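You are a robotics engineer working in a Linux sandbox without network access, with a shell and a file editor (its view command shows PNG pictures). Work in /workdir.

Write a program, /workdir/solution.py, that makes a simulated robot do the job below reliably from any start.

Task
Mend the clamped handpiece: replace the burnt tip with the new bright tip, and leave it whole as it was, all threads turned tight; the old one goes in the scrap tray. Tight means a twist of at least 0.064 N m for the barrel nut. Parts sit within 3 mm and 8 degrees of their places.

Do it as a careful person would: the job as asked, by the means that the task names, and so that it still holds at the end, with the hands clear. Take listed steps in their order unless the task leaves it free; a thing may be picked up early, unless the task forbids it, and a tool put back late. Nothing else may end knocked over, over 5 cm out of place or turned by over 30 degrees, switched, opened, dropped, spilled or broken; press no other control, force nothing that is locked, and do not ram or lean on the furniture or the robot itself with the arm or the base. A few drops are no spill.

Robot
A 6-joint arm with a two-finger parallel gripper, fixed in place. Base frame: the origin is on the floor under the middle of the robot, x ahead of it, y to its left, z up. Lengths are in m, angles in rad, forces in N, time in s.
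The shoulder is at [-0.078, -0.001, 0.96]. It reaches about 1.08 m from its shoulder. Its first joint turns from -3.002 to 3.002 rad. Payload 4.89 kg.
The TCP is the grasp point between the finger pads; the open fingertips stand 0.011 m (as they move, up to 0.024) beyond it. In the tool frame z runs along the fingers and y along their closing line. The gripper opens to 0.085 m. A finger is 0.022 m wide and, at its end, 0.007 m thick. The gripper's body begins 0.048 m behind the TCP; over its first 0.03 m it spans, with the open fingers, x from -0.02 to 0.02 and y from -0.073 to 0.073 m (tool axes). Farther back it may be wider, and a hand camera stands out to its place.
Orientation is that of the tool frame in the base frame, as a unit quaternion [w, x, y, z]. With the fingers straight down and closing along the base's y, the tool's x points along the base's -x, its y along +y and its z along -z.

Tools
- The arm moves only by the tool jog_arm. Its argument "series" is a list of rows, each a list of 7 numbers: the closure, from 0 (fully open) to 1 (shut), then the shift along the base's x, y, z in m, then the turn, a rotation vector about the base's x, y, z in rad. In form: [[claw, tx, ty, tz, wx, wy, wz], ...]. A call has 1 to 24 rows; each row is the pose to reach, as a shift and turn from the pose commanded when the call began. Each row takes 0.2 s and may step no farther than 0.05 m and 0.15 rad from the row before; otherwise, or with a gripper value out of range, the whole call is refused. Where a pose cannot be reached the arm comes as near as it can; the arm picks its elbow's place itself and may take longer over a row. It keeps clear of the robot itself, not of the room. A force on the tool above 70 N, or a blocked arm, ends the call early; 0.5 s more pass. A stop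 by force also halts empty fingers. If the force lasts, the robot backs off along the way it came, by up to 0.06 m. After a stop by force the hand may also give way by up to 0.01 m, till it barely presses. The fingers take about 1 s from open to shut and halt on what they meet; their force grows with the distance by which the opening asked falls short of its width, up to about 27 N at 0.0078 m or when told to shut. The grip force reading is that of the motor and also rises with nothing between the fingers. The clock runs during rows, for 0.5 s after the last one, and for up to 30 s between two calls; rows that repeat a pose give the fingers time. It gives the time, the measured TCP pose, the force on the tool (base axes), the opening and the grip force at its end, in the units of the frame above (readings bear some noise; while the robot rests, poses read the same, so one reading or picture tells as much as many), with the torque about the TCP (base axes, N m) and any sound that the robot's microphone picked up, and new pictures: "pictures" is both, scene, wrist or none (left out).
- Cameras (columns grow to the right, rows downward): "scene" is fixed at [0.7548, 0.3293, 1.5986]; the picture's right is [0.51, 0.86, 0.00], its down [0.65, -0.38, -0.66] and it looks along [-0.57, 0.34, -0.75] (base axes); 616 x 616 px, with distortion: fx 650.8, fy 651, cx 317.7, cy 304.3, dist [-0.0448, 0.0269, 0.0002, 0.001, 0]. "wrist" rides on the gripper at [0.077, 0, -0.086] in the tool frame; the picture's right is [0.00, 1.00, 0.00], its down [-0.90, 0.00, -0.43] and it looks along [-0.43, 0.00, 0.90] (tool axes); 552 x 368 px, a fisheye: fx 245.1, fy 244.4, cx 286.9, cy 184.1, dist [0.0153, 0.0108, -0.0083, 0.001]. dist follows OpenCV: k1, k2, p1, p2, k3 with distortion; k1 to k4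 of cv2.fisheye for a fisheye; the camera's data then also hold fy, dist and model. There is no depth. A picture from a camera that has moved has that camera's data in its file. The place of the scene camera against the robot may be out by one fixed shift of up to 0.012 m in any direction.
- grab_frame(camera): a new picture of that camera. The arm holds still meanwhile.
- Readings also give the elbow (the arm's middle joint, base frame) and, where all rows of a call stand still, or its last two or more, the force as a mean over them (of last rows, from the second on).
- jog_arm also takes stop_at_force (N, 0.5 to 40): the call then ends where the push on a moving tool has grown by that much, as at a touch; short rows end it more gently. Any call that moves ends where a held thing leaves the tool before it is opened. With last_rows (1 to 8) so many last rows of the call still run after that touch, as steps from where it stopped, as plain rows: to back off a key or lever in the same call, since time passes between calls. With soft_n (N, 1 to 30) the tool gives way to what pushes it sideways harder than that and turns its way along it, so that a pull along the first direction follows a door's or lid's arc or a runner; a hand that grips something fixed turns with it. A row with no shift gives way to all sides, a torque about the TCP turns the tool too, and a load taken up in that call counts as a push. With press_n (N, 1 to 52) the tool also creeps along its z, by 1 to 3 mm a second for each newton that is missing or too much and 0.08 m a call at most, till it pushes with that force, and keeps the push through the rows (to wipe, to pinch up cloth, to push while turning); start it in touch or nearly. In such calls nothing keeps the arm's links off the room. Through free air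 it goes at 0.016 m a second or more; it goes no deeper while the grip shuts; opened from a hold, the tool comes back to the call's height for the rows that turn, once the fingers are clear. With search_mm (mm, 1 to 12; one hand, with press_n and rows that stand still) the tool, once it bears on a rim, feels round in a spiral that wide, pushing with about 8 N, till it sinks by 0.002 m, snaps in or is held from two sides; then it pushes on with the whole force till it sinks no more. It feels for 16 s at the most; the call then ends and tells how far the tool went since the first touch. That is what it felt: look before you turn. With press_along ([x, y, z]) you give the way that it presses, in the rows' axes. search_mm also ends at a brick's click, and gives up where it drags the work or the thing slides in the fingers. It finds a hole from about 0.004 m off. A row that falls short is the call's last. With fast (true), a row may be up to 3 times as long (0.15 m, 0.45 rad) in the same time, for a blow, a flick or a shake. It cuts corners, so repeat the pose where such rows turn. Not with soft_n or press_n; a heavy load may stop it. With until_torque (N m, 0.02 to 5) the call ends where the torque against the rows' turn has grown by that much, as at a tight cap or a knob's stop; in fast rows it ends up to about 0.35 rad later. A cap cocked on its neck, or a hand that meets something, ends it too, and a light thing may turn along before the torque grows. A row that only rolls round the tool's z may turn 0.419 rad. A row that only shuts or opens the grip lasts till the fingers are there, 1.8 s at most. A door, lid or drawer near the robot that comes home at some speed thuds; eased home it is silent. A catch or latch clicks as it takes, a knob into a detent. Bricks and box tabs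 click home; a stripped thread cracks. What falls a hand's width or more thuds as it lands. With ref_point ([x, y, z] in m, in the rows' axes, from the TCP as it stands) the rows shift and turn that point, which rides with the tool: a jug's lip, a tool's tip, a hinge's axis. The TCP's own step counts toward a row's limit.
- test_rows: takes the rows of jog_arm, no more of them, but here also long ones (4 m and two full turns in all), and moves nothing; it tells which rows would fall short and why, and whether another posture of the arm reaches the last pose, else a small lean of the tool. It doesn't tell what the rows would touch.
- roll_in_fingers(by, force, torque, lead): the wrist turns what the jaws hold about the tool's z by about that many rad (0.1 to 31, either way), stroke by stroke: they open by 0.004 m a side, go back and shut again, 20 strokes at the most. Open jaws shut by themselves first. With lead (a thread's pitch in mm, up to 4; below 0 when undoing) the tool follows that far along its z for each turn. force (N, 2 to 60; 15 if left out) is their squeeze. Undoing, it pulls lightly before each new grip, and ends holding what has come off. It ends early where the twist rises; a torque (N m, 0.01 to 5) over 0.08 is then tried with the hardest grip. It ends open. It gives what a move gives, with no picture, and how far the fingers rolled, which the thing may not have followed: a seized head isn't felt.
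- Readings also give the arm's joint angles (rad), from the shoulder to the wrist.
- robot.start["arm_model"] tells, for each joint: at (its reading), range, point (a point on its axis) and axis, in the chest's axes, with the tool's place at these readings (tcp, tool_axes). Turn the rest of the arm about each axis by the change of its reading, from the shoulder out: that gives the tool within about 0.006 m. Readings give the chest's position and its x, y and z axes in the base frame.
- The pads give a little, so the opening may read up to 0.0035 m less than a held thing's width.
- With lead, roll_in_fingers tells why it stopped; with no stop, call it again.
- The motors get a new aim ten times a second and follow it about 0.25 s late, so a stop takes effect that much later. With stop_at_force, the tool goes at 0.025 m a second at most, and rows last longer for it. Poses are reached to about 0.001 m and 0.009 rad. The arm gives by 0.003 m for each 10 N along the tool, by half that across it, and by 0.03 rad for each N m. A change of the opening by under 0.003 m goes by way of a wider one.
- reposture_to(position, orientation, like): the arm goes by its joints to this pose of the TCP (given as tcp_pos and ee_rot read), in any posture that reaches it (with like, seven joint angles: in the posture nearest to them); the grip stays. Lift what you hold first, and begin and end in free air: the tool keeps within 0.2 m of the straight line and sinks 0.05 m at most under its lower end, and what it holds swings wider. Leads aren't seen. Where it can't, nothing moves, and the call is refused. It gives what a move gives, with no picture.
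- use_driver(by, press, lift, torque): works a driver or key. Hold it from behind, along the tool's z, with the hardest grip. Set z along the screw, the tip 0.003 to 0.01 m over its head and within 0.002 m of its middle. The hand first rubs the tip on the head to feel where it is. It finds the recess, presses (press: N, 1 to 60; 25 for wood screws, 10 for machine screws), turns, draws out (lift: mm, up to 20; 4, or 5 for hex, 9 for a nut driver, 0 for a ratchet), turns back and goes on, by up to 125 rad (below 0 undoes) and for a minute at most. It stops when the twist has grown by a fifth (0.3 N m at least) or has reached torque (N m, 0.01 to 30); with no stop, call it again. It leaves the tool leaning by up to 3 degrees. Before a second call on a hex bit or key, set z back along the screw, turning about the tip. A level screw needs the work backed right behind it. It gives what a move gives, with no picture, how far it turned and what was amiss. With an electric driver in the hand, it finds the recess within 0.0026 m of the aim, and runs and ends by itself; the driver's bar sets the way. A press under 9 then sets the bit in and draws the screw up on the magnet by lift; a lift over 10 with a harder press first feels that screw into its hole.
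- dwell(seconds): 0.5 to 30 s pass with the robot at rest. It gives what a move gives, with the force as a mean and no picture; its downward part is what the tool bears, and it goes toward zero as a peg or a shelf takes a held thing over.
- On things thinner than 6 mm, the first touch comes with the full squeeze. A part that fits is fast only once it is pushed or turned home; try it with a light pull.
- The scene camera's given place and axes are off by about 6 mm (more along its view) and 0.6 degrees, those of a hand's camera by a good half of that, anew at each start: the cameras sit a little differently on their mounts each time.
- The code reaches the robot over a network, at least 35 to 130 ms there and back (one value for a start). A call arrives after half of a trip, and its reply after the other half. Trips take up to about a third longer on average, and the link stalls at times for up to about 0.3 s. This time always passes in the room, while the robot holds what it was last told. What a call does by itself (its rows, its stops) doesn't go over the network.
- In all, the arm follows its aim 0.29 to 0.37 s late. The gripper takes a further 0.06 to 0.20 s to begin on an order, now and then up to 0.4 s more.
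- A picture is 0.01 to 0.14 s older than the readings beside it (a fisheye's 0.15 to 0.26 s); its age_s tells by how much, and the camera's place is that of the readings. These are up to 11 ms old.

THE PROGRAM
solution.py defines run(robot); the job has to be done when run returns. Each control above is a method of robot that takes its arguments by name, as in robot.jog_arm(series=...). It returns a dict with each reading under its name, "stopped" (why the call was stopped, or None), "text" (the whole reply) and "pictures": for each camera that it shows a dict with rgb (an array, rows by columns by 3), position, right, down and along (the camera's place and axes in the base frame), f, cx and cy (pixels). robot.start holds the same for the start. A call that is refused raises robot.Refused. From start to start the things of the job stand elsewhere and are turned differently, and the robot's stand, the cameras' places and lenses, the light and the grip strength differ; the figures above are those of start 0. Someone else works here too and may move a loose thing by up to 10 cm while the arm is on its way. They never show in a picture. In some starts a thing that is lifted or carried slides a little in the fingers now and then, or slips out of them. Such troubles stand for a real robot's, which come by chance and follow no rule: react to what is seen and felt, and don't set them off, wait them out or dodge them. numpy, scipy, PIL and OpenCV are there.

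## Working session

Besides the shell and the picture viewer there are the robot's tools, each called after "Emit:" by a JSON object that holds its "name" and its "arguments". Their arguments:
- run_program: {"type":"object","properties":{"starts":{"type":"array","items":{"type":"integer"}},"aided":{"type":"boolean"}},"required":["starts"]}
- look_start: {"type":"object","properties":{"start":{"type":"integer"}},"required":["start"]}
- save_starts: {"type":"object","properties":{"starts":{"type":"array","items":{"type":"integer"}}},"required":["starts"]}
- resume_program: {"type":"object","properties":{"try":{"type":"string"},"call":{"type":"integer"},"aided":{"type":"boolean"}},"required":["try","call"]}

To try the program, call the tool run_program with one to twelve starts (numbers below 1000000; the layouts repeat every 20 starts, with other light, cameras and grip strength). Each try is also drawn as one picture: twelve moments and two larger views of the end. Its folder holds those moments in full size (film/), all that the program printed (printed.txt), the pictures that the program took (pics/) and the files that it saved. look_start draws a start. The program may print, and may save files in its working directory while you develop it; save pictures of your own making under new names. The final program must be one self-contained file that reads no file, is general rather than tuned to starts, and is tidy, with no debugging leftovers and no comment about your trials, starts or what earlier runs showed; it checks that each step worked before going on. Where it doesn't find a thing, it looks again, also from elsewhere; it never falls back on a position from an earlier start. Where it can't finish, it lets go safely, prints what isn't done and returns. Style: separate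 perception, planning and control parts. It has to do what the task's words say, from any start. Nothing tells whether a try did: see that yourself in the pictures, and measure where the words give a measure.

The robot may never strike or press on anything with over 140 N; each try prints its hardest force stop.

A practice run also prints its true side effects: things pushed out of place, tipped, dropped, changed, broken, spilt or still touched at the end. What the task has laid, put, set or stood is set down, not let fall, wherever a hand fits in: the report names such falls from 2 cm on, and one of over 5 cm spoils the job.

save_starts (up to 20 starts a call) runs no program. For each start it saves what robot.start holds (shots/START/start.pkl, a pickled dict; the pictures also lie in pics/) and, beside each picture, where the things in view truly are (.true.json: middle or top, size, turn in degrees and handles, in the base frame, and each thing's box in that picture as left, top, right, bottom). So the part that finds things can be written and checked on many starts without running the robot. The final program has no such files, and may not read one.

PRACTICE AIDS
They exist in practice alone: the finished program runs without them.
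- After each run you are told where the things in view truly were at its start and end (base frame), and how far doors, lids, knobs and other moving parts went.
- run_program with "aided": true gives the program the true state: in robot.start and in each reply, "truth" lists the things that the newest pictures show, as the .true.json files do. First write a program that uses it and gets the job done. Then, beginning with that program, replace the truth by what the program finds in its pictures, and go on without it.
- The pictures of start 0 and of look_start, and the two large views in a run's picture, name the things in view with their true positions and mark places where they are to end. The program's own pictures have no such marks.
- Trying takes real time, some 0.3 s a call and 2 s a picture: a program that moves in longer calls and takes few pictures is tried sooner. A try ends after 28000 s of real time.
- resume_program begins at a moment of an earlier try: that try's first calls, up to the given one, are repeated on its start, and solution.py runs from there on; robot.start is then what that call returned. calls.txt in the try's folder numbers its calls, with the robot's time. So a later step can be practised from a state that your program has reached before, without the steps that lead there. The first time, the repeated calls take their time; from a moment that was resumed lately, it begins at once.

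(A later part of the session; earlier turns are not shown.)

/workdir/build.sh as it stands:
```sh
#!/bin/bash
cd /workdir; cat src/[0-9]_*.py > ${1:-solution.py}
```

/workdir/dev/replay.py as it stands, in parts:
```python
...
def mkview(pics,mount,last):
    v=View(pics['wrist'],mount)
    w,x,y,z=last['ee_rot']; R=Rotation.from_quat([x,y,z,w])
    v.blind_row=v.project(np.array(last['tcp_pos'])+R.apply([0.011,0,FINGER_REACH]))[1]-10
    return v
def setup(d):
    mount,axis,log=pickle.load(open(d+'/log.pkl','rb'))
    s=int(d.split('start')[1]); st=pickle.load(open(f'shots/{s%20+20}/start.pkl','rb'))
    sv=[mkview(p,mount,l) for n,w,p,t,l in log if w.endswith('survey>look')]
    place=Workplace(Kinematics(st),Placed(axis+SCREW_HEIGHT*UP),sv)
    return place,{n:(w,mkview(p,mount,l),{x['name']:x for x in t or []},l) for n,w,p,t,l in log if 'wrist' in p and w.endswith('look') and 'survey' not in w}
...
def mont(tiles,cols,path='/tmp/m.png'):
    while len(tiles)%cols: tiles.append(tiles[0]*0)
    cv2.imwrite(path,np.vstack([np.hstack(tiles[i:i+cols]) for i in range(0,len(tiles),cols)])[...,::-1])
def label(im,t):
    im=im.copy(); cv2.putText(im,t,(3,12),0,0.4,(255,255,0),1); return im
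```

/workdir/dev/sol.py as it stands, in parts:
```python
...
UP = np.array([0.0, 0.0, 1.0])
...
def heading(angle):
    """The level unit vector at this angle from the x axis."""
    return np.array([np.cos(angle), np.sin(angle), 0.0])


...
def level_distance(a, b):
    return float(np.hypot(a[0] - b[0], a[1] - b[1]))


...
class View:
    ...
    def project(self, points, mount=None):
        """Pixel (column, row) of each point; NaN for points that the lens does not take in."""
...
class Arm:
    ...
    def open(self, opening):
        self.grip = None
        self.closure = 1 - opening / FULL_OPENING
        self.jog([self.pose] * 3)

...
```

Emit:
{"name": "run_program", "arguments": {"starts": [60,61,62,63,64,65,66,67,68,69,70,71]}}

```text
start 60: the program ran to its end; ended at 708 s after 193 calls; force stops 0; side effects: none; picture: runs/035_start60/film.png
truly, at the start (base frame, m): bright tip middle [0.438, 0.602, 0.79], turned 58.0 degrees; barrel nut middle [0.41, 0.679, 0.913], turned 45.0 degrees; burnt tip middle [0.41, 0.679, 0.931], turned 45.0 degrees; scrap top [0.538, 0.646, 0.764], turned 114.0 degrees
truly, at the end (base frame, m): bright tip middle [0.41, 0.679, 0.931], turned -153.0 degrees; barrel nut middle [0.41, 0.679, 0.913], turned 15.0 degrees; burnt tip middle [0.538, 0.639, 0.767], turned 101.0 degrees; scrap top [0.538, 0.645, 0.764], turned 114.0 degrees; charger plug middle [0.286, 0.774, 0.802], turned -135.0 degrees; tip rack middle [0.426, 0.584, 0.77], turned 58.0 degrees; scrap tray middle [0.538, 0.645, 0.769], turned 114.0 degrees; dead board middle [0.396, 0.849, 0.761], turned -129.0 degrees; donor board middle [0.445, 0.898, 0.761], turned -132.0 degrees; charger cord middle [0.304, 0.945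, 0.78]; white usb-a plug middle [0.415, 0.982, 0.764], turned -162.0 degrees; phone cell middle [0.53, 0.969, 0.763], turned -139.0 degrees
Done: the bright tip is fitted, the nut is tight and the burnt tip is in the tray.

start 61: the program ran to its end; ended at 681 s after 184 calls; force stops 0; side effects: none; picture: runs/035_start61/film.png
truly, at the start (base frame, m): bright tip middle [0.53, 0.111, 0.79], turned 7.0 degrees; barrel nut middle [0.57, 0.19, 0.913], turned 0.0 degrees; burnt tip middle [0.57, 0.19, 0.931], turned 0.0 degrees; scrap top [0.615, 0.064, 0.764], turned 133.0 degrees; charger plug middle [0.55, 0.345, 0.802], turned 180.0 degrees; tip rack middle [0.508, 0.109, 0.77], turned 7.0 degrees; scrap tray middle [0.615, 0.064, 0.769], turned 133.0 degrees; dead board middle [0.68, 0.32, 0.761], turned -174.0 degrees
truly, at the end (base frame, m): bright tip middle [0.57, 0.19, 0.931], turned 79.0 degrees; barrel nut middle [0.57, 0.19, 0.913], turned 117.0 degrees; burnt tip middle [0.616, 0.064, 0.767], turned -46.0 degrees; scrap top [0.615, 0.064, 0.764], turned 133.0 degrees; charger plug middle [0.55, 0.345, 0.802], turned 180.0 degrees; tip rack middle [0.508, 0.109, 0.77], turned 6.0 degrees; scrap tray middle [0.615, 0.064, 0.769], turned 133.0 degrees; dead board middle [0.68, 0.32, 0.761], turned -174.0 degrees; donor board middle [0.75, 0.32, 0.761], turned -177.0 degrees; charger cord middle [0.683, 0.453, 0.78]; white usb-a plug middle [0.788, 0.4, 0.764], turned 153.0 degrees; phone cell middle [0.86, 0.31, 0.763], turned 176.0 degrees
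Done: the bright tip is fitted, the nut is tight and the burnt tip is in the tray.

start 62: the program ran to its end; ended at 685 s after 186 calls; force stops 0; side effects: none; picture: runs/035_start62/film.png
truly, at the start (base frame, m): bright tip middle [0.734, 0.037, 0.79], turned 0.0 degrees; barrel nut middle [0.72, 0.19, 0.913], turned 0.0 degrees; burnt tip middle [0.72, 0.19, 0.931], turned 0.0 degrees; scrap top [0.804, 0.176, 0.764], turned -100.0 degrees; charger plug middle [0.7, 0.345, 0.802], turned 180.0 degrees
truly, at the end (base frame, m): bright tip middle [0.72, 0.19, 0.931], turned 42.0 degrees; barrel nut middle [0.72, 0.19, 0.913], turned 29.0 degrees; burnt tip middle [0.803, 0.175, 0.767], turned -130.0 degrees; scrap top [0.804, 0.176, 0.764], turned -100.0 degrees; charger plug middle [0.7, 0.345, 0.802], turned 180.0 degrees; scrap tray middle [0.804, 0.176, 0.769], turned -100.0 degrees; tip rack middle [0.712, 0.037, 0.77], turned 0.0 degrees; dead board middle [0.83, 0.32, 0.761], turned -174.0 degrees; donor board middle [0.9, 0.32, 0.761], turned -177.0 degrees; charger cord middle [0.833, 0.454, 0.78]; white usb-a plug middle [0.938, 0.401, 0.764], turned 153.0 degrees; phone cell middle [1.01, 0.31, 0.763], turned 176.0 degrees
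Done: the bright tip is fitted, the nut is tight and the burnt tip is in the tray.

start 63: the program ran to its end; ended at 701 s after 194 calls; force stops 0; side effects: none; picture: runs/035_start63/film.png
truly, at the start (base frame, m): bright tip middle [0.551, -0.496, 0.79], turned -52.0 degrees; barrel nut middle [0.608, -0.339, 0.913], turned -45.0 degrees; burnt tip middle [0.608, -0.339, 0.931], turned -45.0 degrees; scrap top [0.612, -0.424, 0.764], turned 120.0 degrees
truly, at the end (base frame, m): bright tip middle [0.608, -0.339, 0.931], turned 29.0 degrees; barrel nut middle [0.608, -0.339, 0.913], turned -140.0 degrees; burnt tip middle [0.613, -0.42, 0.767], turned 151.0 degrees; scrap top [0.613, -0.424, 0.764], turned 120.0 degrees; charger plug middle [0.704, -0.216, 0.802], turned 135.0 degrees; scrap tray middle [0.613, -0.424, 0.769], turned 120.0 degrees; tip rack middle [0.538, -0.478, 0.77], turned -52.0 degrees; dead board middle [0.778, -0.325, 0.761], turned 141.0 degrees; donor board middle [0.827, -0.375, 0.761], turned 138.0 degrees; charger cord middle [0.875, -0.233, 0.78]; white usb-a plug middle [0.911, -0.345, 0.764], turned 108.0 degrees; phone cell middle [0.898, -0.46, 0.763], turned 131.0 degrees
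Done: the bright tip is fitted, the nut is tight and the burnt tip is in the tray.

start 64: the program ran to its end; ended at 676 s after 204 calls; force stops 0; side effects: none; picture: runs/035_start64/film.png
truly, at the start (base frame, m): bright tip middle [0.26, -0.606, 0.79], turned -77.0 degrees; barrel nut middle [0.39, -0.57, 0.913], turned -90.0 degrees; scrap top [0.385, -0.649, 0.764], turned 108.0 degrees
truly, at the end (base frame, m): barrel nut middle [0.39, -0.57, 0.913], turned -11.0 degrees; burnt tip middle [0.387, -0.648, 0.767], turned 140.0 degrees; scrap top [0.386, -0.648, 0.764], turned 108.0 degrees; charger plug middle [0.545, -0.55, 0.802], turned 90.0 degrees; scrap tray middle [0.386, -0.648, 0.769], turned 108.0 degrees; tip rack middle [0.256, -0.585, 0.77], turned -77.0 degrees; dead board middle [0.52, -0.68, 0.761], turned 96.0 degrees; donor board middle [0.52, -0.75, 0.761], turned 93.0 degrees; charger cord middle [0.654, -0.683, 0.78]; white usb-a plug middle [0.601, -0.788, 0.764], turned 64.0 degrees; phone cell middle [0.51, -0.86, 0.763], turned 86.0 degrees
Done: the bright tip is fitted, the nut is tight and the burnt tip is in the tray.

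start 65: the program ran to its end; ended at 721 s after 202 calls; force stops 0; side effects: none; picture: runs/035_start65/film.png
truly, at the start (base frame, m): bright tip middle [0.599, 0.087, 0.79], turned 7.0 degrees; barrel nut middle [0.62, 0.24, 0.913], turned 0.0 degrees; burnt tip middle [0.62, 0.24, 0.931], turned 0.0 degrees; scrap top [0.706, 0.201, 0.764], turned 127.0 degrees
truly, at the end (base frame, m): bright tip middle [0.62, 0.24, 0.931], turned 56.0 degrees; barrel nut middle [0.62, 0.24, 0.913], turned 84.0 degrees; burnt tip middle [0.709, 0.202, 0.767], turned -81.0 degrees; scrap top [0.707, 0.201, 0.764], turned 127.0 degrees; charger plug middle [0.6, 0.395, 0.802], turned 180.0 degrees; scrap tray middle [0.707, 0.201, 0.769], turned 127.0 degrees; tip rack middle [0.577, 0.084, 0.77], turned 7.0 degrees; dead board middle [0.73, 0.37, 0.761], turned -174.0 degrees; donor board middle [0.8, 0.37, 0.761], turned -177.0 degrees; charger cord middle [0.733, 0.503, 0.78]; white usb-a plug middle [0.838, 0.45, 0.764], turned 153.0 degrees; phone cell middle [0.91, 0.36, 0.763], turned 176.0 degrees
Done: the bright tip is fitted, the nut is tight and the burnt tip is in the tray.

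start 66: the program ran to its end; ended at 681 s after 192 calls; force stops 0; side effects: none; picture: runs/035_start66/film.png
truly, at the start (base frame, m): bright tip middle [0.648, 0.181, 0.79], turned 33.0 degrees; barrel nut middle [0.57, 0.24, 0.913], turned 0.0 degrees; burnt tip middle [0.57, 0.24, 0.931], turned 0.0 degrees; scrap top [0.655, 0.278, 0.764], turned 18.0 degrees
truly, at the end (base frame, m): bright tip middle [0.57, 0.24, 0.931], turned -58.0 degrees; barrel nut middle [0.57, 0.24, 0.913], turned 30.0 degrees; burnt tip middle [0.655, 0.277, 0.767], turned -7.0 degrees; scrap top [0.655, 0.279, 0.764], turned 18.0 degrees; charger plug middle [0.55, 0.395, 0.802], turned 180.0 degrees; scrap tray middle [0.655, 0.279, 0.769], turned 18.0 degrees; tip rack middle [0.63, 0.17, 0.77], turned 32.0 degrees; dead board middle [0.68, 0.37, 0.761], turned -174.0 degrees; donor board middle [0.75, 0.37, 0.761], turned -177.0 degrees; charger cord middle [0.683, 0.504, 0.78]; white usb-a plug middle [0.788, 0.451, 0.764], turned 153.0 degrees; phone cell middle [0.86, 0.36, 0.763], turned 176.0 degrees
Done: the bright tip is fitted, the nut is tight and the burnt tip is in the tray.

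start 67: the program ran to its end; ended at 676 s after 175 calls; force stops 0; side effects: none; picture: runs/035_start67/film.png
truly, at the start (base frame, m): bright tip middle [0.399, 0.536, 0.79], turned 53.0 degrees; barrel nut middle [0.269, 0.608, 0.913], turned 45.0 degrees; scrap top [0.344, 0.658, 0.764], turned 9.0 degrees
truly, at the end (base frame, m): barrel nut middle [0.269, 0.608, 0.913], turned 60.0 degrees; burnt tip middle [0.343, 0.659, 0.767], turned 15.0 degrees; scrap top [0.345, 0.658, 0.764], turned 9.0 degrees; charger plug middle [0.145, 0.704, 0.802], turned -135.0 degrees; scrap tray middle [0.345, 0.658, 0.769], turned 9.0 degrees; tip rack middle [0.386, 0.519, 0.77], turned 53.0 degrees; dead board middle [0.255, 0.778, 0.761], turned -129.0 degrees; donor board middle [0.304, 0.827, 0.761], turned -132.0 degrees; charger cord middle [0.162, 0.875, 0.78]; white usb-a plug middle [0.274, 0.911, 0.764], turned -162.0 degrees; phone cell middle [0.389, 0.898, 0.763], turned -139.0 degrees
Done: the bright tip is fitted, the nut is tight and the burnt tip is in the tray.

start 68: the program ran to its end; ended at 669 s after 180 calls; force stops 0; side effects: none; picture: runs/035_start68/film.png
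truly, at the start (base frame, m): bright tip middle [0.592, 0.084, 0.79], turned -11.0 degrees; barrel nut middle [0.62, 0.24, 0.913], turned 0.0 degrees; burnt tip middle [0.62, 0.24, 0.931], turned 0.0 degrees; scrap top [0.697, 0.146, 0.764], turned 148.0 degrees; tip rack middle [0.57, 0.088, 0.77], turned -11.0 degrees; scrap tray middle [0.697, 0.146, 0.769], turned 148.0 degrees
truly, at the end (base frame, m): bright tip middle [0.62, 0.24, 0.931], turned 118.0 degrees; barrel nut middle [0.62, 0.24, 0.913], turned 89.0 degrees; burnt tip middle [0.701, 0.149, 0.767], turned 151.0 degrees; scrap top [0.697, 0.147, 0.764], turned 148.0 degrees; charger plug middle [0.6, 0.395, 0.802], turned 180.0 degrees; scrap tray middle [0.697, 0.147, 0.769], turned 148.0 degrees; tip rack middle [0.571, 0.088, 0.77], turned -11.0 degrees; dead board middle [0.73, 0.37, 0.761], turned -174.0 degrees; donor board middle [0.8, 0.37, 0.761], turned -177.0 degrees; charger cord middle [0.733, 0.504, 0.78]; white usb-a plug middle [0.838, 0.451, 0.764], turned 153.0 degrees; phone cell middle [0.91, 0.36, 0.763], turned 176.0 degrees
Done: the bright tip is fitted, the nut is tight and the burnt tip is in the tray.

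start 69: the program ran to its end; ended at 680 s after 180 calls; force stops 0; side effects: none; picture: runs/035_start69/film.png
truly, at the start (base frame, m): bright tip middle [0.684, 0.107, 0.79], turned 20.0 degrees; barrel nut middle [0.72, 0.19, 0.913], turned 0.0 degrees; burnt tip middle [0.72, 0.19, 0.931], turned 0.0 degrees; scrap top [0.76, 0.117, 0.764], turned 4.0 degrees; tip rack middle [0.663, 0.099, 0.77], turned 20.0 degrees
truly, at the end (base frame, m): bright tip middle [0.72, 0.19, 0.931], turned 99.0 degrees; barrel nut middle [0.72, 0.19, 0.913], turned 76.0 degrees; burnt tip middle [0.76, 0.118, 0.767], turned -174.0 degrees; scrap top [0.76, 0.117, 0.764], turned 4.0 degrees; charger plug middle [0.7, 0.345, 0.802], turned 180.0 degrees; scrap tray middle [0.76, 0.117, 0.769], turned 4.0 degrees; tip rack middle [0.663, 0.099, 0.77], turned 20.0 degrees; dead board middle [0.83, 0.32, 0.761], turned -174.0 degrees; donor board middle [0.9, 0.32, 0.761], turned -177.0 degrees; charger cord middle [0.833, 0.454, 0.78]; white usb-a plug middle [0.938, 0.401, 0.764], turned 153.0 degrees; phone cell middle [1.01, 0.31, 0.763], turned 176.0 degrees
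Done: the bright tip is fitted, the nut is tight and the burnt tip is in the tray.

start 70: the program ran to its end; ended at 691 s after 190 calls; force stops 0; side effects: none; picture: runs/035_start70/film.png
truly, at the start (base frame, m): bright tip middle [0.78, 0.127, 0.79], turned 1.0 degrees; barrel nut middle [0.72, 0.19, 0.913], turned 0.0 degrees; burnt tip middle [0.72, 0.19, 0.931], turned 0.0 degrees; scrap top [0.763, 0.046, 0.764], turned -85.0 degrees
truly, at the end (base frame, m): bright tip middle [0.72, 0.19, 0.931], turned 23.0 degrees; barrel nut middle [0.72, 0.19, 0.913], turned 112.0 degrees; burnt tip middle [0.768, 0.047, 0.767], turned -87.0 degrees; scrap top [0.764, 0.045, 0.764], turned -85.0 degrees; charger plug middle [0.7, 0.345, 0.802], turned 180.0 degrees; tip rack middle [0.758, 0.127, 0.77], turned 1.0 degrees; scrap tray middle [0.764, 0.045, 0.769], turned -85.0 degrees; dead board middle [0.83, 0.32, 0.761], turned -174.0 degrees; donor board middle [0.9, 0.32, 0.761], turned -177.0 degrees; charger cord middle [0.833, 0.453, 0.78]; white usb-a plug middle [0.938, 0.4, 0.764], turned 153.0 degrees; phone cell middle [1.01, 0.31, 0.763], turned 176.0 degrees
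Done: the bright tip is fitted, the nut is tight and the burnt tip is in the tray.

start 71: the program ran to its end; ended at 684 s after 182 calls; force stops 0; side effects: none; picture: runs/035_start71/film.png
truly, at the start (base frame, m): bright tip middle [0.539, 0.018, 0.79], turned 31.0 degrees; barrel nut middle [0.57, 0.14, 0.913], turned 0.0 degrees; burnt tip middle [0.57, 0.14, 0.931], turned 0.0 degrees; scrap top [0.653, 0.184, 0.764], turned -31.0 degrees; charger plug middle [0.55, 0.295, 0.802], turned 180.0 degrees
truly, at the end (base frame, m): bright tip middle [0.57, 0.14, 0.931], turned -22.0 degrees; barrel nut middle [0.57, 0.14, 0.913], turned 64.0 degrees; burnt tip middle [0.653, 0.185, 0.767], turned -27.0 degrees; scrap top [0.652, 0.183, 0.764], turned -31.0 degrees; charger plug middle [0.55, 0.295, 0.802], turned 180.0 degrees; scrap tray middle [0.652, 0.183, 0.769], turned -31.0 degrees; tip rack middle [0.519, 0.007, 0.77], turned 31.0 degrees; dead board middle [0.68, 0.27, 0.761], turned -174.0 degrees; donor board middle [0.75, 0.27, 0.761], turned -177.0 degrees; charger cord middle [0.683, 0.403, 0.78]; white usb-a plug middle [0.788, 0.35, 0.764], turned 153.0 degrees; phone cell middle [0.86, 0.26, 0.763], turned 176.0 degrees
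Done: the bright tip is fitted, the nut is tight and the burnt tip is in the tray.
```

View /workdir/runs/035_start64/film.png

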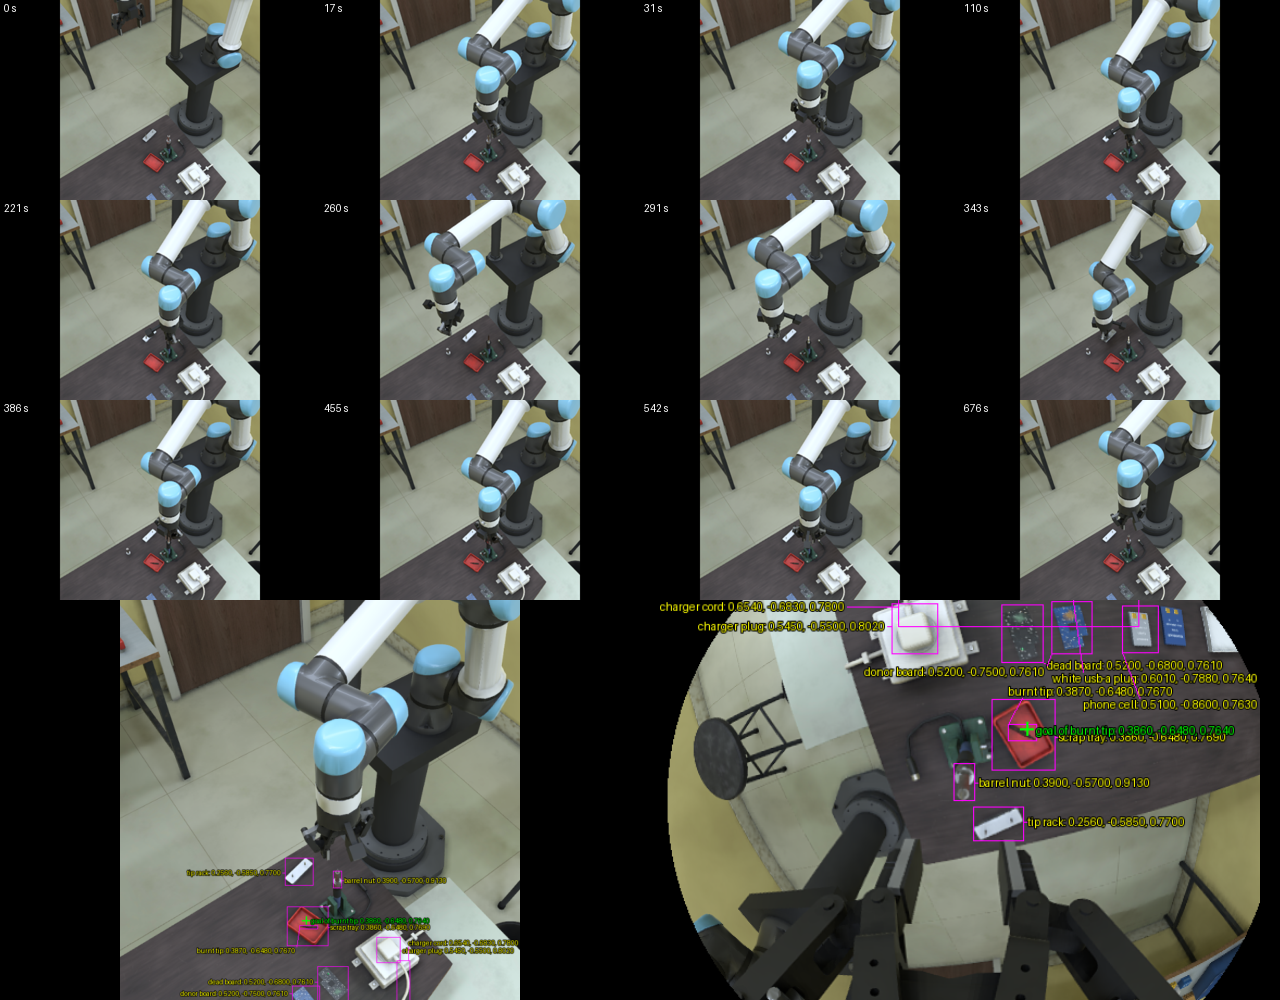

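```bash
cd /workdir; cp solution.py dev/solution_v035.py; cp -r src src_v035; cat dev/inject.py; cat dev/sub.py; cat dev/replay.py; cat src/debug.py
```

```text
# ---- practice drops (development only) ----
def _drop(job, how, rng):
    arm, place = job.arm, job.place
    grip = arm.grip
    if how == 'lying':
        for _ in range(200):
            spots = place.free_spots()
            spot = spots[rng.integers(len(spots))]
            pose = grip.pose(Placed(spot + 0.012 * UP, rng.uniform(0, 7), 0.8 * rng.choice([-1, 1])))
            if (job.kinematics.can_take(pose) and job.kinematics.can_take(pose.backed(HOVER))
                    and place.room(pose, place.columns(spot), 0.04) > 0.015):
                break
        job.hover_at(pose); arm.approach(pose)
    elif how == 'moving':
        job.rise()
        near_axis = level_distance(arm.pose.point, place.axis) < 0.02
        target = (place.tray.point if grip.part is OLD_TIP else place.free_spots()[0]) if near_axis else place.axis
        path = job.kinematics.path(arm.pose, place.above(Pose(target, arm.pose.yaw + rng.uniform(-0.7, 0.7))), 0.03)
        now = arm.pose; k = rng.integers(0, max(1, len(path) - 1))
        path += [path[-1]] * 3
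        rows = [[1.0 if i < k else 0.6, *(q.point - now.point), *(q.rotation * now.rotation.inv()).as_rotvec()] for i, q in enumerate(path)]
        arm.reading = arm.robot.jog_arm(series=np.array(rows).tolist())
    elif how == 'axis':
        job.go_over(place.on_axis(0)); arm.settle(place.above(place.on_axis(0)))
    else:
        target = place.tray.point if grip.part is OLD_TIP else place.rack.point if grip.part is NEW_TIP else place.free_spots()[0]
        share = rng.uniform(0.3, 1.0) if grip.part is not OLD_TIP else rng.uniform(0.3, 0.6)
        job.go_over(Pose(place.axis + share * (target - place.axis), arm.pose.yaw))
    print('INJECT', grip.part.name, how, np.round(arm.pose.point - place.axis, 3), 'after call', job.arm.robot.n)
    arm.open(0.03)
    if how == 'lying':
        job.withdraw(); job.rise()
    arm.closure = 1.0; arm.jog([arm.pose] * 3); arm.grip = grip
def _hook(name, plan):
    original = getattr(Job, name)
    def hooked(self, *args):
        how = plan.pop(self.arm.grip.part.name, None)
        if how:
            rng = np.random.default_rng(int(abs(self.place.axis[0]) * 1e6) + len(plan))
            _drop(self, how if isinstance(how, str) else how[rng.integers(len(how))], rng)
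        return original(self, *args)
    setattr(Job, name, hooked)
H='/workdir/src/0_head.py'; P='/workdir/src/1_perception.py'; L='/workdir/src/2_planning.py'; C='/workdir/src/3_control.py'; J='/workdir/src/4_job.py'
def sub(path, old, new, count=1):
    s=open(path).read(); assert s.count(old)>=1, (path, old)
    open(path,'w').write(s.replace(old,new) if count==0 else s.replace(old,new,count))
def between(path, start, end, new):
    s=open(path).read(); i=s.index(start); j=s.index(end,i)
    open(path,'w').write(s[:i]+new+s[j:])
import sys,pickle,numpy as np,cv2,glob,time
sys.path.insert(0,'dev')
import sol
from sol import *
np.set_printoptions(precision=1,suppress=True,linewidth=200)
def mkview(pics,mount,last):
    v=View(pics['wrist'],mount)
    w,x,y,z=last['ee_rot']; R=Rotation.from_quat([x,y,z,w])
    v.blind_row=v.project(np.array(last['tcp_pos'])+R.apply([0.011,0,FINGER_REACH]))[1]-10
    return v
def setup(d):
    mount,axis,log=pickle.load(open(d+'/log.pkl','rb'))
    s=int(d.split('start')[1]); st=pickle.load(open(f'shots/{s%20+20}/start.pkl','rb'))
    sv=[mkview(p,mount,l) for n,w,p,t,l in log if w.endswith('survey>look')]
    place=Workplace(Kinematics(st),Placed(axis+SCREW_HEIGHT*UP),sv)
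    return place,{n:(w,mkview(p,mount,l),{x['name']:x for x in t or []},l) for n,w,p,t,l in log if 'wrist' in p and w.endswith('look') and 'survey' not in w}
def crop(v,c,z,r=0.05,cell=0.0004):
    return np.clip(Plan(v,at_height(c,z),r,cell).rgb,0,255).astype(np.uint8)
def mont(tiles,cols,path='/tmp/m.png'):
    while len(tiles)%cols: tiles.append(tiles[0]*0)
    cv2.imwrite(path,np.vstack([np.hstack(tiles[i:i+cols]) for i in range(0,len(tiles),cols)])[...,::-1])
def label(im,t):
    im=im.copy(); cv2.putText(im,t,(3,12),0,0.4,(255,255,0),1); return im


# ---- development only ----
import pickle, traceback
_SKIP = ('clock', 'tcp_pos', 'ee_rot', 'wrist_force', 'torque', 'gripper_width', 'finger_force', 'joint angles', 'elbow', 'chest', 'joints allow', 'mean force')
_LOG = []
_INHAND = False
_FILE = []
class _Spy:
    def __init__(self, robot):
        self._r = robot; self.start = robot.start; self.Refused = robot.Refused; self.n = 0
    def __getattr__(self, name):
        def call(**kw):
            inhand = _INHAND and name == 'jog_arm' and _JOBS and _JOBS[-1].arm.grip
            r = getattr(self._r, name)(**kw, **({'pictures': 'wrist'} if inhand else {})); self.n += 1
            where = '>'.join(f.name for f in traceback.extract_stack()[:-1] if f.name not in ('run', '_run', 'jog', '<module>', '_run_module_as_main', '_run_code', 'move', 'go', 'hooked'))[-70:]
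            opts = {k: v for k, v in kw.items() if k != 'series'}
            if name == 'grab_frame':
                _LOG.append((self.n, where, r['pictures'], r.get('truth'), self.last))
                tr = [(t['name'], t.get('centre', t.get('top')), t.get('yaw'), t.get('tilt')) for t in r.get('truth') or [] if t['name'] in ('barrel nut', 'burnt tip', 'bright tip', 'scrap')]
                _FILE.append(f'{self.n} {where} PIC {tr}')
            else:
                self.last = {k: r[k] for k in ('tcp_pos', 'ee_rot', 'gripper_width')}
                extra = [l for l in r['text'].split('\n') if not l.startswith(_SKIP)]
                _FILE.append(f"{self.n} {where} {opts or ''} t{r['clock']} p{r['tcp_pos']} F{r.get('mean force', r['wrist_force'])} w{r['gripper_width']} j7 {r['joint angles'][6]} g{r['finger_force']} {' '.join(extra)[:200]}")
                if inhand:
                    w, x, y, z = r['ee_rot']; R = Rotation.from_quat([x, y, z, w])
                    _LOG.append((self.n, where, r['pictures'], r.get('truth'), self.last))
                    for t in r.get('truth') or []:
                        if t['name'] in ('barrel nut', 'burnt tip', 'bright tip'):
                            d = R.inv().apply(np.array(t['centre']) - r['tcp_pos'])
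                            if np.linalg.norm(d) < 0.07:
                                _FILE[-1] += f" INHAND {t['name']} {np.round(d * 1000).astype(int).tolist()} tilt {t.get('tilt')}"
            return r
        return call
def debug_look(job):
    try:
        job.rise()
        for v in job.views_about(job.place.axis): pass
        job.arm.look_at_scene()
    except Exception as e:
        print('debug look failed', repr(e))
_run = run
_JOBS = []
_init = Job.__init__
def _spy_init(self, robot):
    _init(self, robot); _JOBS.append(self)
Job.__init__ = _spy_init
def run(robot):
    try:
        _run(_Spy(robot))
        if _JOBS[-1].undone: debug_look(_JOBS[-1])
    finally:
        j = _JOBS[-1]
        open('trace.txt', 'w').write('\n'.join(_FILE) + '\n')
        pickle.dump((j.arm.mount, j.place and j.place.axis, _LOG), open('log.pkl', 'wb'))
```

```bash
cd /workdir; for d in runs/0[123]*; do if grep -q "slipped" $d/printed.txt 2>/dev/null && ! grep -q INJECT $d/printed.txt; then echo "== $d"; head -5 $d/printed.txt | cut -c1-200; fi; done; for d in runs/032_start44 runs/033_start22; do echo == $d; grep -n "left the\|leaves\|thud" $d/trace.txt | cut -c1-330; done
```

```text
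== runs/032_start44
Note: the barrel nut slipped out of the fingers.
Stopped: the barrel nut could not be found and picked up.
Not done: screwing the barrel nut tight.
== runs/033_start22
Note: the bright tip slipped out of the fingers.
SEAT CHECK: as left [73.0] after a hard turn [73.0]
Done: the bright tip is fitted, the nut is tight and the burnt tip is in the tray.
== runs/032_start44
38:38 take_nut_off>put_aside>look_over>go_over  t245.7 p[0.3518, -0.4993, 1.0374] F[0.7, 0.3, 0.1] w0.0009 j7 -1.333 g1.2 heard: thud
== runs/033_start22
110:110 fit_new_tip>fit>thread_on>go_over  t355.3 p[0.7263, 0.1538, 1.0377] F[-0.2, 1.4, -0.5] w0.0 j7 0.126 g29.3 heard: thud stopped in row 6: the held thing left the tool; the commanded pose is now the measured one
```

```bash
cd /workdir; ./build.sh dev/sol.py; cat > dev/t_clampgeo.py <<'E'
from replay import *
d='runs/034_start20'
mount,axis,log=pickle.load(open(d+'/log.pkl','rb'))
place,views=setup(d)
print(axis, place.bench)
tiles=[]
sv=[mkview(p,mount,l) for n,w,p,t,l in log if w.endswith('survey>look')]
allv=sv+[v[1] for v in views.values()]
# pick the most oblique views of the clamp
def obl(v): return level_distance(v.position,axis)/(v.position[2]-axis[2])
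good=[v for v in allv if np.isfinite(v.project(axis)).all() and 40<v.project(axis)[0]<510 and 40<v.project(axis)[1]<250]
good.sort(key=obl)
for v in [good[0],good[len(good)//2],good[-3],good[-2],good[-1],sv[1]]:
    c=v.project(axis+0.04*UP); s=5
    M=np.float32([[s,0,210-s*c[0]],[0,s,210-s*c[1]]])
    im=cv2.warpAffine(np.clip(v.rgb*1.8,0,255).astype(np.uint8),M,(420,420),flags=cv2.INTER_CUBIC)
    for r,h,col in ((0.04,0.008,(255,255,0)),(0.025,0.06,(0,255,255)),(0.013,0.12,(255,0,255))):
        pts=v.project(np.array([axis+h*UP+r*heading(a) for a in np.linspace(0,6.28,36)]))
        for p in pts:
            if np.isfinite(p).all(): cv2.circle(im,tuple(int(x) for x in (M@[*p,1])),1,col,-1)
    tiles.append(label(im,f'{obl(v):.2f}'))
mont(tiles,3)
E
cd /workdir; PYTHONPATH=dev python dev/t_clampgeo.py
```

```text
Traceback (most recent call last):
  File "/workdir/dev/t_clampgeo.py", line 1, in <module>
    from replay import *
  File "/workdir/dev/replay.py", line 1, in <module>
    import sys,pickle,numpy as np,cv2,glob,time
ModuleNotFoundError: No module named 'cv2'
```

```bash
cd /workdir; python dev/t_clampgeo.py
```

```text
[0.4 0.7 0.8] 0.7599882927818161
```

View /tmp/m.png

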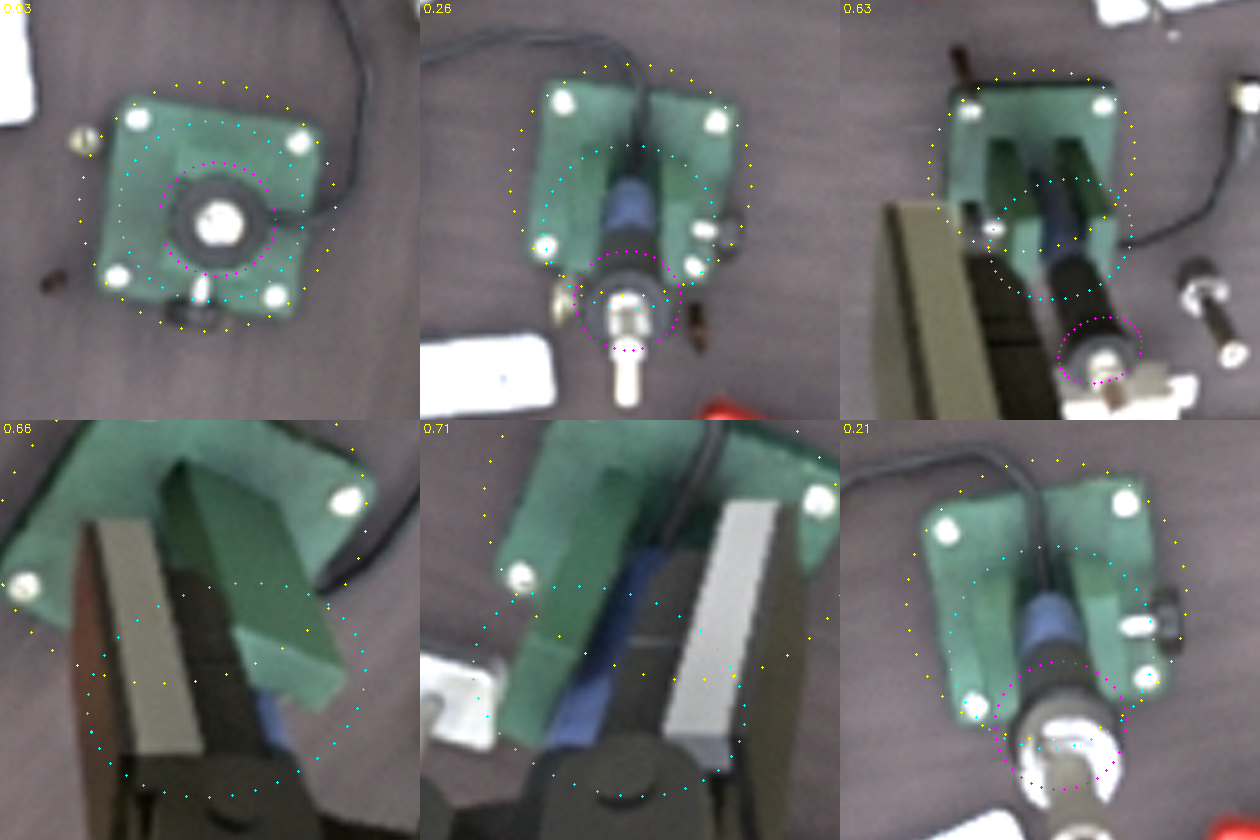

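```bash
cd /workdir; for s in 21 24; do echo == $s; cat runs/034_start$s/printed.txt | cut -c1-200; done; grep -n "PIC" runs/034_start21/trace.txt | tail -32 | cut -c1-260 | awk 'NR%3==1'; tail -60 runs/034_start21/trace.txt | cut -c1-150 | head -30
```

```text
== 21
INJECT barrel nut moving [ 0.146 -0.064  0.276] after call 41
Note: the barrel nut slipped out of the fingers.
INJECT burnt tip moving [ 0.044 -0.125  0.276] after call 69
Note: the burnt tip slipped out of the fingers.
INJECT bright tip moving [-0.001 -0.001  0.278] after call 160
Note: the bright tip slipped out of the fingers.
Stopped: the bright tip could not be found and picked up.
Not done: fitting the bright tip; screwing the barrel nut tight.
== 24
INJECT barrel nut moving [-0.089  0.069  0.277] after call 45
Note: the barrel nut slipped out of the fingers.
INJECT burnt tip moving [-0.005 -0.079  0.277] after call 79
Note: the burnt tip slipped out of the fingers.
INJECT bright tip moving [-0.002  0.001  0.279] after call 243
Note: the bright tip slipped out of the fingers.
Stopped: the bright tip could not be found and picked up.
Not done: bringing the burnt tip, which got lost, to the tray; fitting the bright tip; screwing the barrel nut tight.
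76:76 scrap_old_tip>locate_tray>locate>views_about>look_over>look PIC [('bright tip', [0.53, 0.111, 0.79], 7.0, 0), ('barrel nut', [0.687, 0.143, 0.787], 83.0, 0), ('burnt tip', [0.583, 0.117, 0.763], -127.0, 89), ('scrap', [0.615, 0.064, 0.764], 133.0, None)]
86:86 scrap_old_tip>locate_tray>locate>views_about>look_over>look PIC [('bright tip', [0.53, 0.111, 0.79], 7.0, 0), ('barrel nut', [0.687, 0.143, 0.787], 83.0, 0), ('burnt tip', [0.583, 0.117, 0.763], -127.0, 89), ('scrap', [0.615, 0.064, 0.764], 133.0, None)]
106:106 scrap_old_tip>pick_up>take_up>look PIC [('bright tip', [0.53, 0.111, 0.79], 7.0, 0), ('barrel nut', [0.687, 0.143, 0.787], 83.0, 0), ('burnt tip', [0.583, 0.117, 0.763], -127.0, 89), ('scrap', [0.615, 0.064, 0.764], 133.0, None)]
142:142 scrap_old_tip>locate_tray>locate>views_about>look_over>look PIC [('bright tip', [0.53, 0.111, 0.79], 7.0, 0), ('barrel nut', [0.687, 0.143, 0.787], 83.0, 0), ('burnt tip', [0.613, 0.059, 0.767], -45.0, 89), ('scrap', [0.615, 0.063, 0.764], 133.0, None)
174:174 fit_new_tip>fit>pick_up>locate_part>locate>views_about>look_over>look PIC [('bright tip', [0.514, 0.139, 0.763], 130.0, 90), ('barrel nut', [0.687, 0.143, 0.787], 83.0, 0), ('burnt tip', [0.613, 0.059, 0.767], -45.0, 89), ('scrap', [0.615, 0.063, 0.764
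194:194 fit_new_tip>fit>pick_up>locate_part>locate>look_over>look PIC [('bright tip', [0.514, 0.139, 0.763], 130.0, 90), ('barrel nut', [0.687, 0.143, 0.787], 83.0, 0), ('burnt tip', [0.613, 0.059, 0.767], -45.0, 89), ('scrap', [0.615, 0.063, 0.764], 133.0, No
214:214 fit_new_tip>fit>pick_up>locate_part>locate>look_over>look PIC [('bright tip', [0.514, 0.139, 0.763], 130.0, 90), ('barrel nut', [0.687, 0.143, 0.787], 83.0, 0), ('burnt tip', [0.613, 0.059, 0.767], -45.0, 89), ('scrap', [0.615, 0.063, 0.764], 133.0, No
223:223 fit_new_tip>fit>pick_up>locate_part>locate>views_about>look_over>look PIC [('bright tip', [0.514, 0.139, 0.763], 130.0, 90), ('barrel nut', [0.687, 0.143, 0.787], 83.0, 0), ('burnt tip', [0.613, 0.059, 0.767], -45.0, 89), ('scrap', [0.615, 0.063, 0.764
233:233 fit_new_tip>fit>pick_up>locate_part>locate>views_about>look_over>look PIC [('bright tip', [0.514, 0.139, 0.763], 130.0, 90), ('barrel nut', [0.687, 0.143, 0.787], 83.0, 0), ('burnt tip', [0.613, 0.059, 0.767], -45.0, 89), ('scrap', [0.615, 0.063, 0.764
242:242 debug_look>views_about>look_over>look PIC [('bright tip', [0.514, 0.139, 0.763], 130.0, 90), ('barrel nut', [0.687, 0.143, 0.787], 83.0, 0), ('burnt tip', [0.613, 0.059, 0.767], -45.0, 89), ('scrap', [0.615, 0.063, 0.764], 133.0, None)]
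252:252 debug_look>views_about>look_over>look PIC [('bright tip', [0.514, 0.139, 0.763], 130.0, 90), ('barrel nut', [0.687, 0.143, 0.787], 83.0, 0), ('burnt tip', [0.613, 0.059, 0.767], -45.0, 89), ('scrap', [0.615, 0.063, 0.764], 133.0, None)]
194 fit_new_tip>fit>pick_up>locate_part>locate>look_over>look PIC [('bright tip', [0.514, 0.139, 0.763], 130.0, 90), ('barrel nut', [0.687, 0.143, 0.7
195 fit_new_tip>fit>pick_up>take_up>open  t497.9 p[0.5151, 0.1039, 1.0376] F[0.07, -0.04, -0.01] w0.0286 j7 1.826 g0.0 
196 fit_new_tip>fit>pick_up>take_up>hover_at>go_over  t499.5 p[0.4618, 0.0956, 1.0378] F[0.5, -0.2, 0.4] w0.0286 j7 2.351 g0.1 
197 fit_new_tip>fit>pick_up>take_up>hover_at>go_over  t501.2 p[0.4645, 0.0967, 1.0372] F[1.4, -0.6, 0.5] w0.0286 j7 2.087 g0.1 
198 fit_new_tip>fit>pick_up>take_up>hover_at  t502.7 p[0.4619, 0.0975, 0.8684] F[0.3, 0.0, -1.0] w0.0286 j7 2.08 g0.1 
199 fit_new_tip>fit>pick_up>take_up>look  t503.8 p[0.4618, 0.0976, 0.8684] F[-0.1, -0.05, 0.0] w0.0286 j7 2.08 g0.0 
200 fit_new_tip>fit>pick_up>take_up>look PIC [('bright tip', [0.514, 0.139, 0.763], 130.0, 90), ('barrel nut', [0.687, 0.143, 0.787], 83.0, 0), ('burn
201 fit_new_tip>fit>pick_up>take_up>take_hold>open  t505.2 p[0.4618, 0.0976, 0.8684] F[0.03, 0.06, -0.13] w0.0286 j7 2.08 g0.0 
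202 fit_new_tip>fit>pick_up>take_up>take_hold>approach {'stop_at_force': 8} t510.1 p[0.509, 0.1311, 0.7944] F[-1.1, 0.0, 2.0] w0.0286 j7 2.264 g0.1 st
203 fit_new_tip>fit>pick_up>take_up>take_hold  t511.0 p[0.5081, 0.1303, 0.7944] F[0.2, -0.3, 0.1] w0.0286 j7 2.26 g0.0 
204 fit_new_tip>fit>pick_up>take_up>take_hold>open  t512.3 p[0.5081, 0.1303, 0.7944] F[-0.14, 0.05, -0.11] w0.0286 j7 2.26 g0.1 
205 fit_new_tip>fit>pick_up>take_up>take_hold>withdraw  t514.5 p[0.4942, 0.1191, 0.8187] F[-0.7, -0.2, -0.3] w0.0286 j7 2.208 g0.1 
206 fit_new_tip>fit>pick_up>take_up>take_hold>withdraw  t515.8 p[0.4651, 0.0935, 0.8751] F[-0.5, 0.5, -0.6] w0.0286 j7 2.07 g0.0 
207 _tip>fit>pick_up>locate_part>locate>views_about>look_over>go_over>rise  t517.3 p[0.4639, 0.0944, 1.0383] F[-0.1, 0.7, -0.7] w0.0286 j7 2.077 g0.0 
208 _tip>fit>pick_up>locate_part>locate>views_about>look_over>go_over>rise  t519.0 p[0.465, 0.0933, 1.0372] F[0.0, 0.3, 0.4] w0.0286 j7 2.347 g0.1 
209 t_new_tip>fit>pick_up>locate_part>locate>views_about>look_over>go_over  t520.6 p[0.5549, 0.1416, 1.0372] F[0.0, 1.0, -0.2] w0.0286 j7 1.909 g0.0 
210 fit_new_tip>fit>pick_up>locate_part>locate>views_about>look_over>look  t521.7 p[0.5546, 0.1414, 1.0371] F[0.01, 0.14, -0.02] w0.0286 j7 1.909 g0.1
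211 fit_new_tip>fit>pick_up>locate_part>locate>views_about>look_over>look PIC [('bright tip', [0.514, 0.139, 0.763], 130.0, 90), ('barrel nut', [0.687
212 fit_new_tip>fit>pick_up>locate_part>locate>look_over>go_over  t524.9 p[0.5103, 0.1021, 1.0368] F[-0.5, -0.4, 0.1] w0.0286 j7 1.82 g0.1 
213 fit_new_tip>fit>pick_up>locate_part>locate>look_over>look  t525.9 p[0.5105, 0.1024, 1.0369] F[0.13, 0.17, 0.09] w0.0286 j7 1.824 g0.0 
214 fit_new_tip>fit>pick_up>locate_part>locate>look_over>look PIC [('bright tip', [0.514, 0.139, 0.763], 130.0, 90), ('barrel nut', [0.687, 0.143, 0.7
215 t_new_tip>fit>pick_up>locate_part>locate>views_about>look_over>go_over  t527.8 p[0.5544, 0.1415, 1.0389] F[0.0, 0.0, -0.5] w0.0286 j7 1.909 g0.2 
216 fit_new_tip>fit>pick_up>locate_part>locate>views_about>look_over>look  t528.8 p[0.554, 0.1412, 1.0388] F[-0.15, -0.03, 0.01] w0.0286 j7 1.908 g0.1
217 fit_new_tip>fit>pick_up>locate_part>locate>views_about>look_over>look PIC [('bright tip', [0.514, 0.139, 0.763], 130.0, 90), ('barrel nut', [0.687
218 fit_new_tip>fit>pick_up>locate_part>locate>look_over>go_over  t531.9 p[0.5115, 0.1016, 1.0388] F[-0.3, -1.0, -0.1] w0.0286 j7 1.82 g0.0 
219 fit_new_tip>fit>pick_up>locate_part>locate>look_over>look  t533.0 p[0.5115, 0.1016, 1.0388] F[0.01, 0.23, 0.07] w0.0286 j7 1.82 g0.0 
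220 fit_new_tip>fit>pick_up>locate_part>locate>look_over>look PIC [('bright tip', [0.514, 0.139, 0.763], 130.0, 90), ('barrel nut', [0.687, 0.143, 0.7
221 t_new_tip>fit>pick_up>locate_part>locate>views_about>look_over>go_over  t534.9 p[0.555, 0.1405, 1.0358] F[0.0, 0.0, 0.1] w0.0286 j7 1.908 g0.0 
222 fit_new_tip>fit>pick_up>locate_part>locate>views_about>look_over>look  t536.0 p[0.5551, 0.1403, 1.0356] F[-0.19, 0.02, 0.02] w0.0286 j7 1.906 g0.1
223 fit_new_tip>fit>pick_up>locate_part>locate>views_about>look_over>look PIC [('bright tip', [0.514, 0.139, 0.763], 130.0, 90), ('barrel nut', [0.687
```

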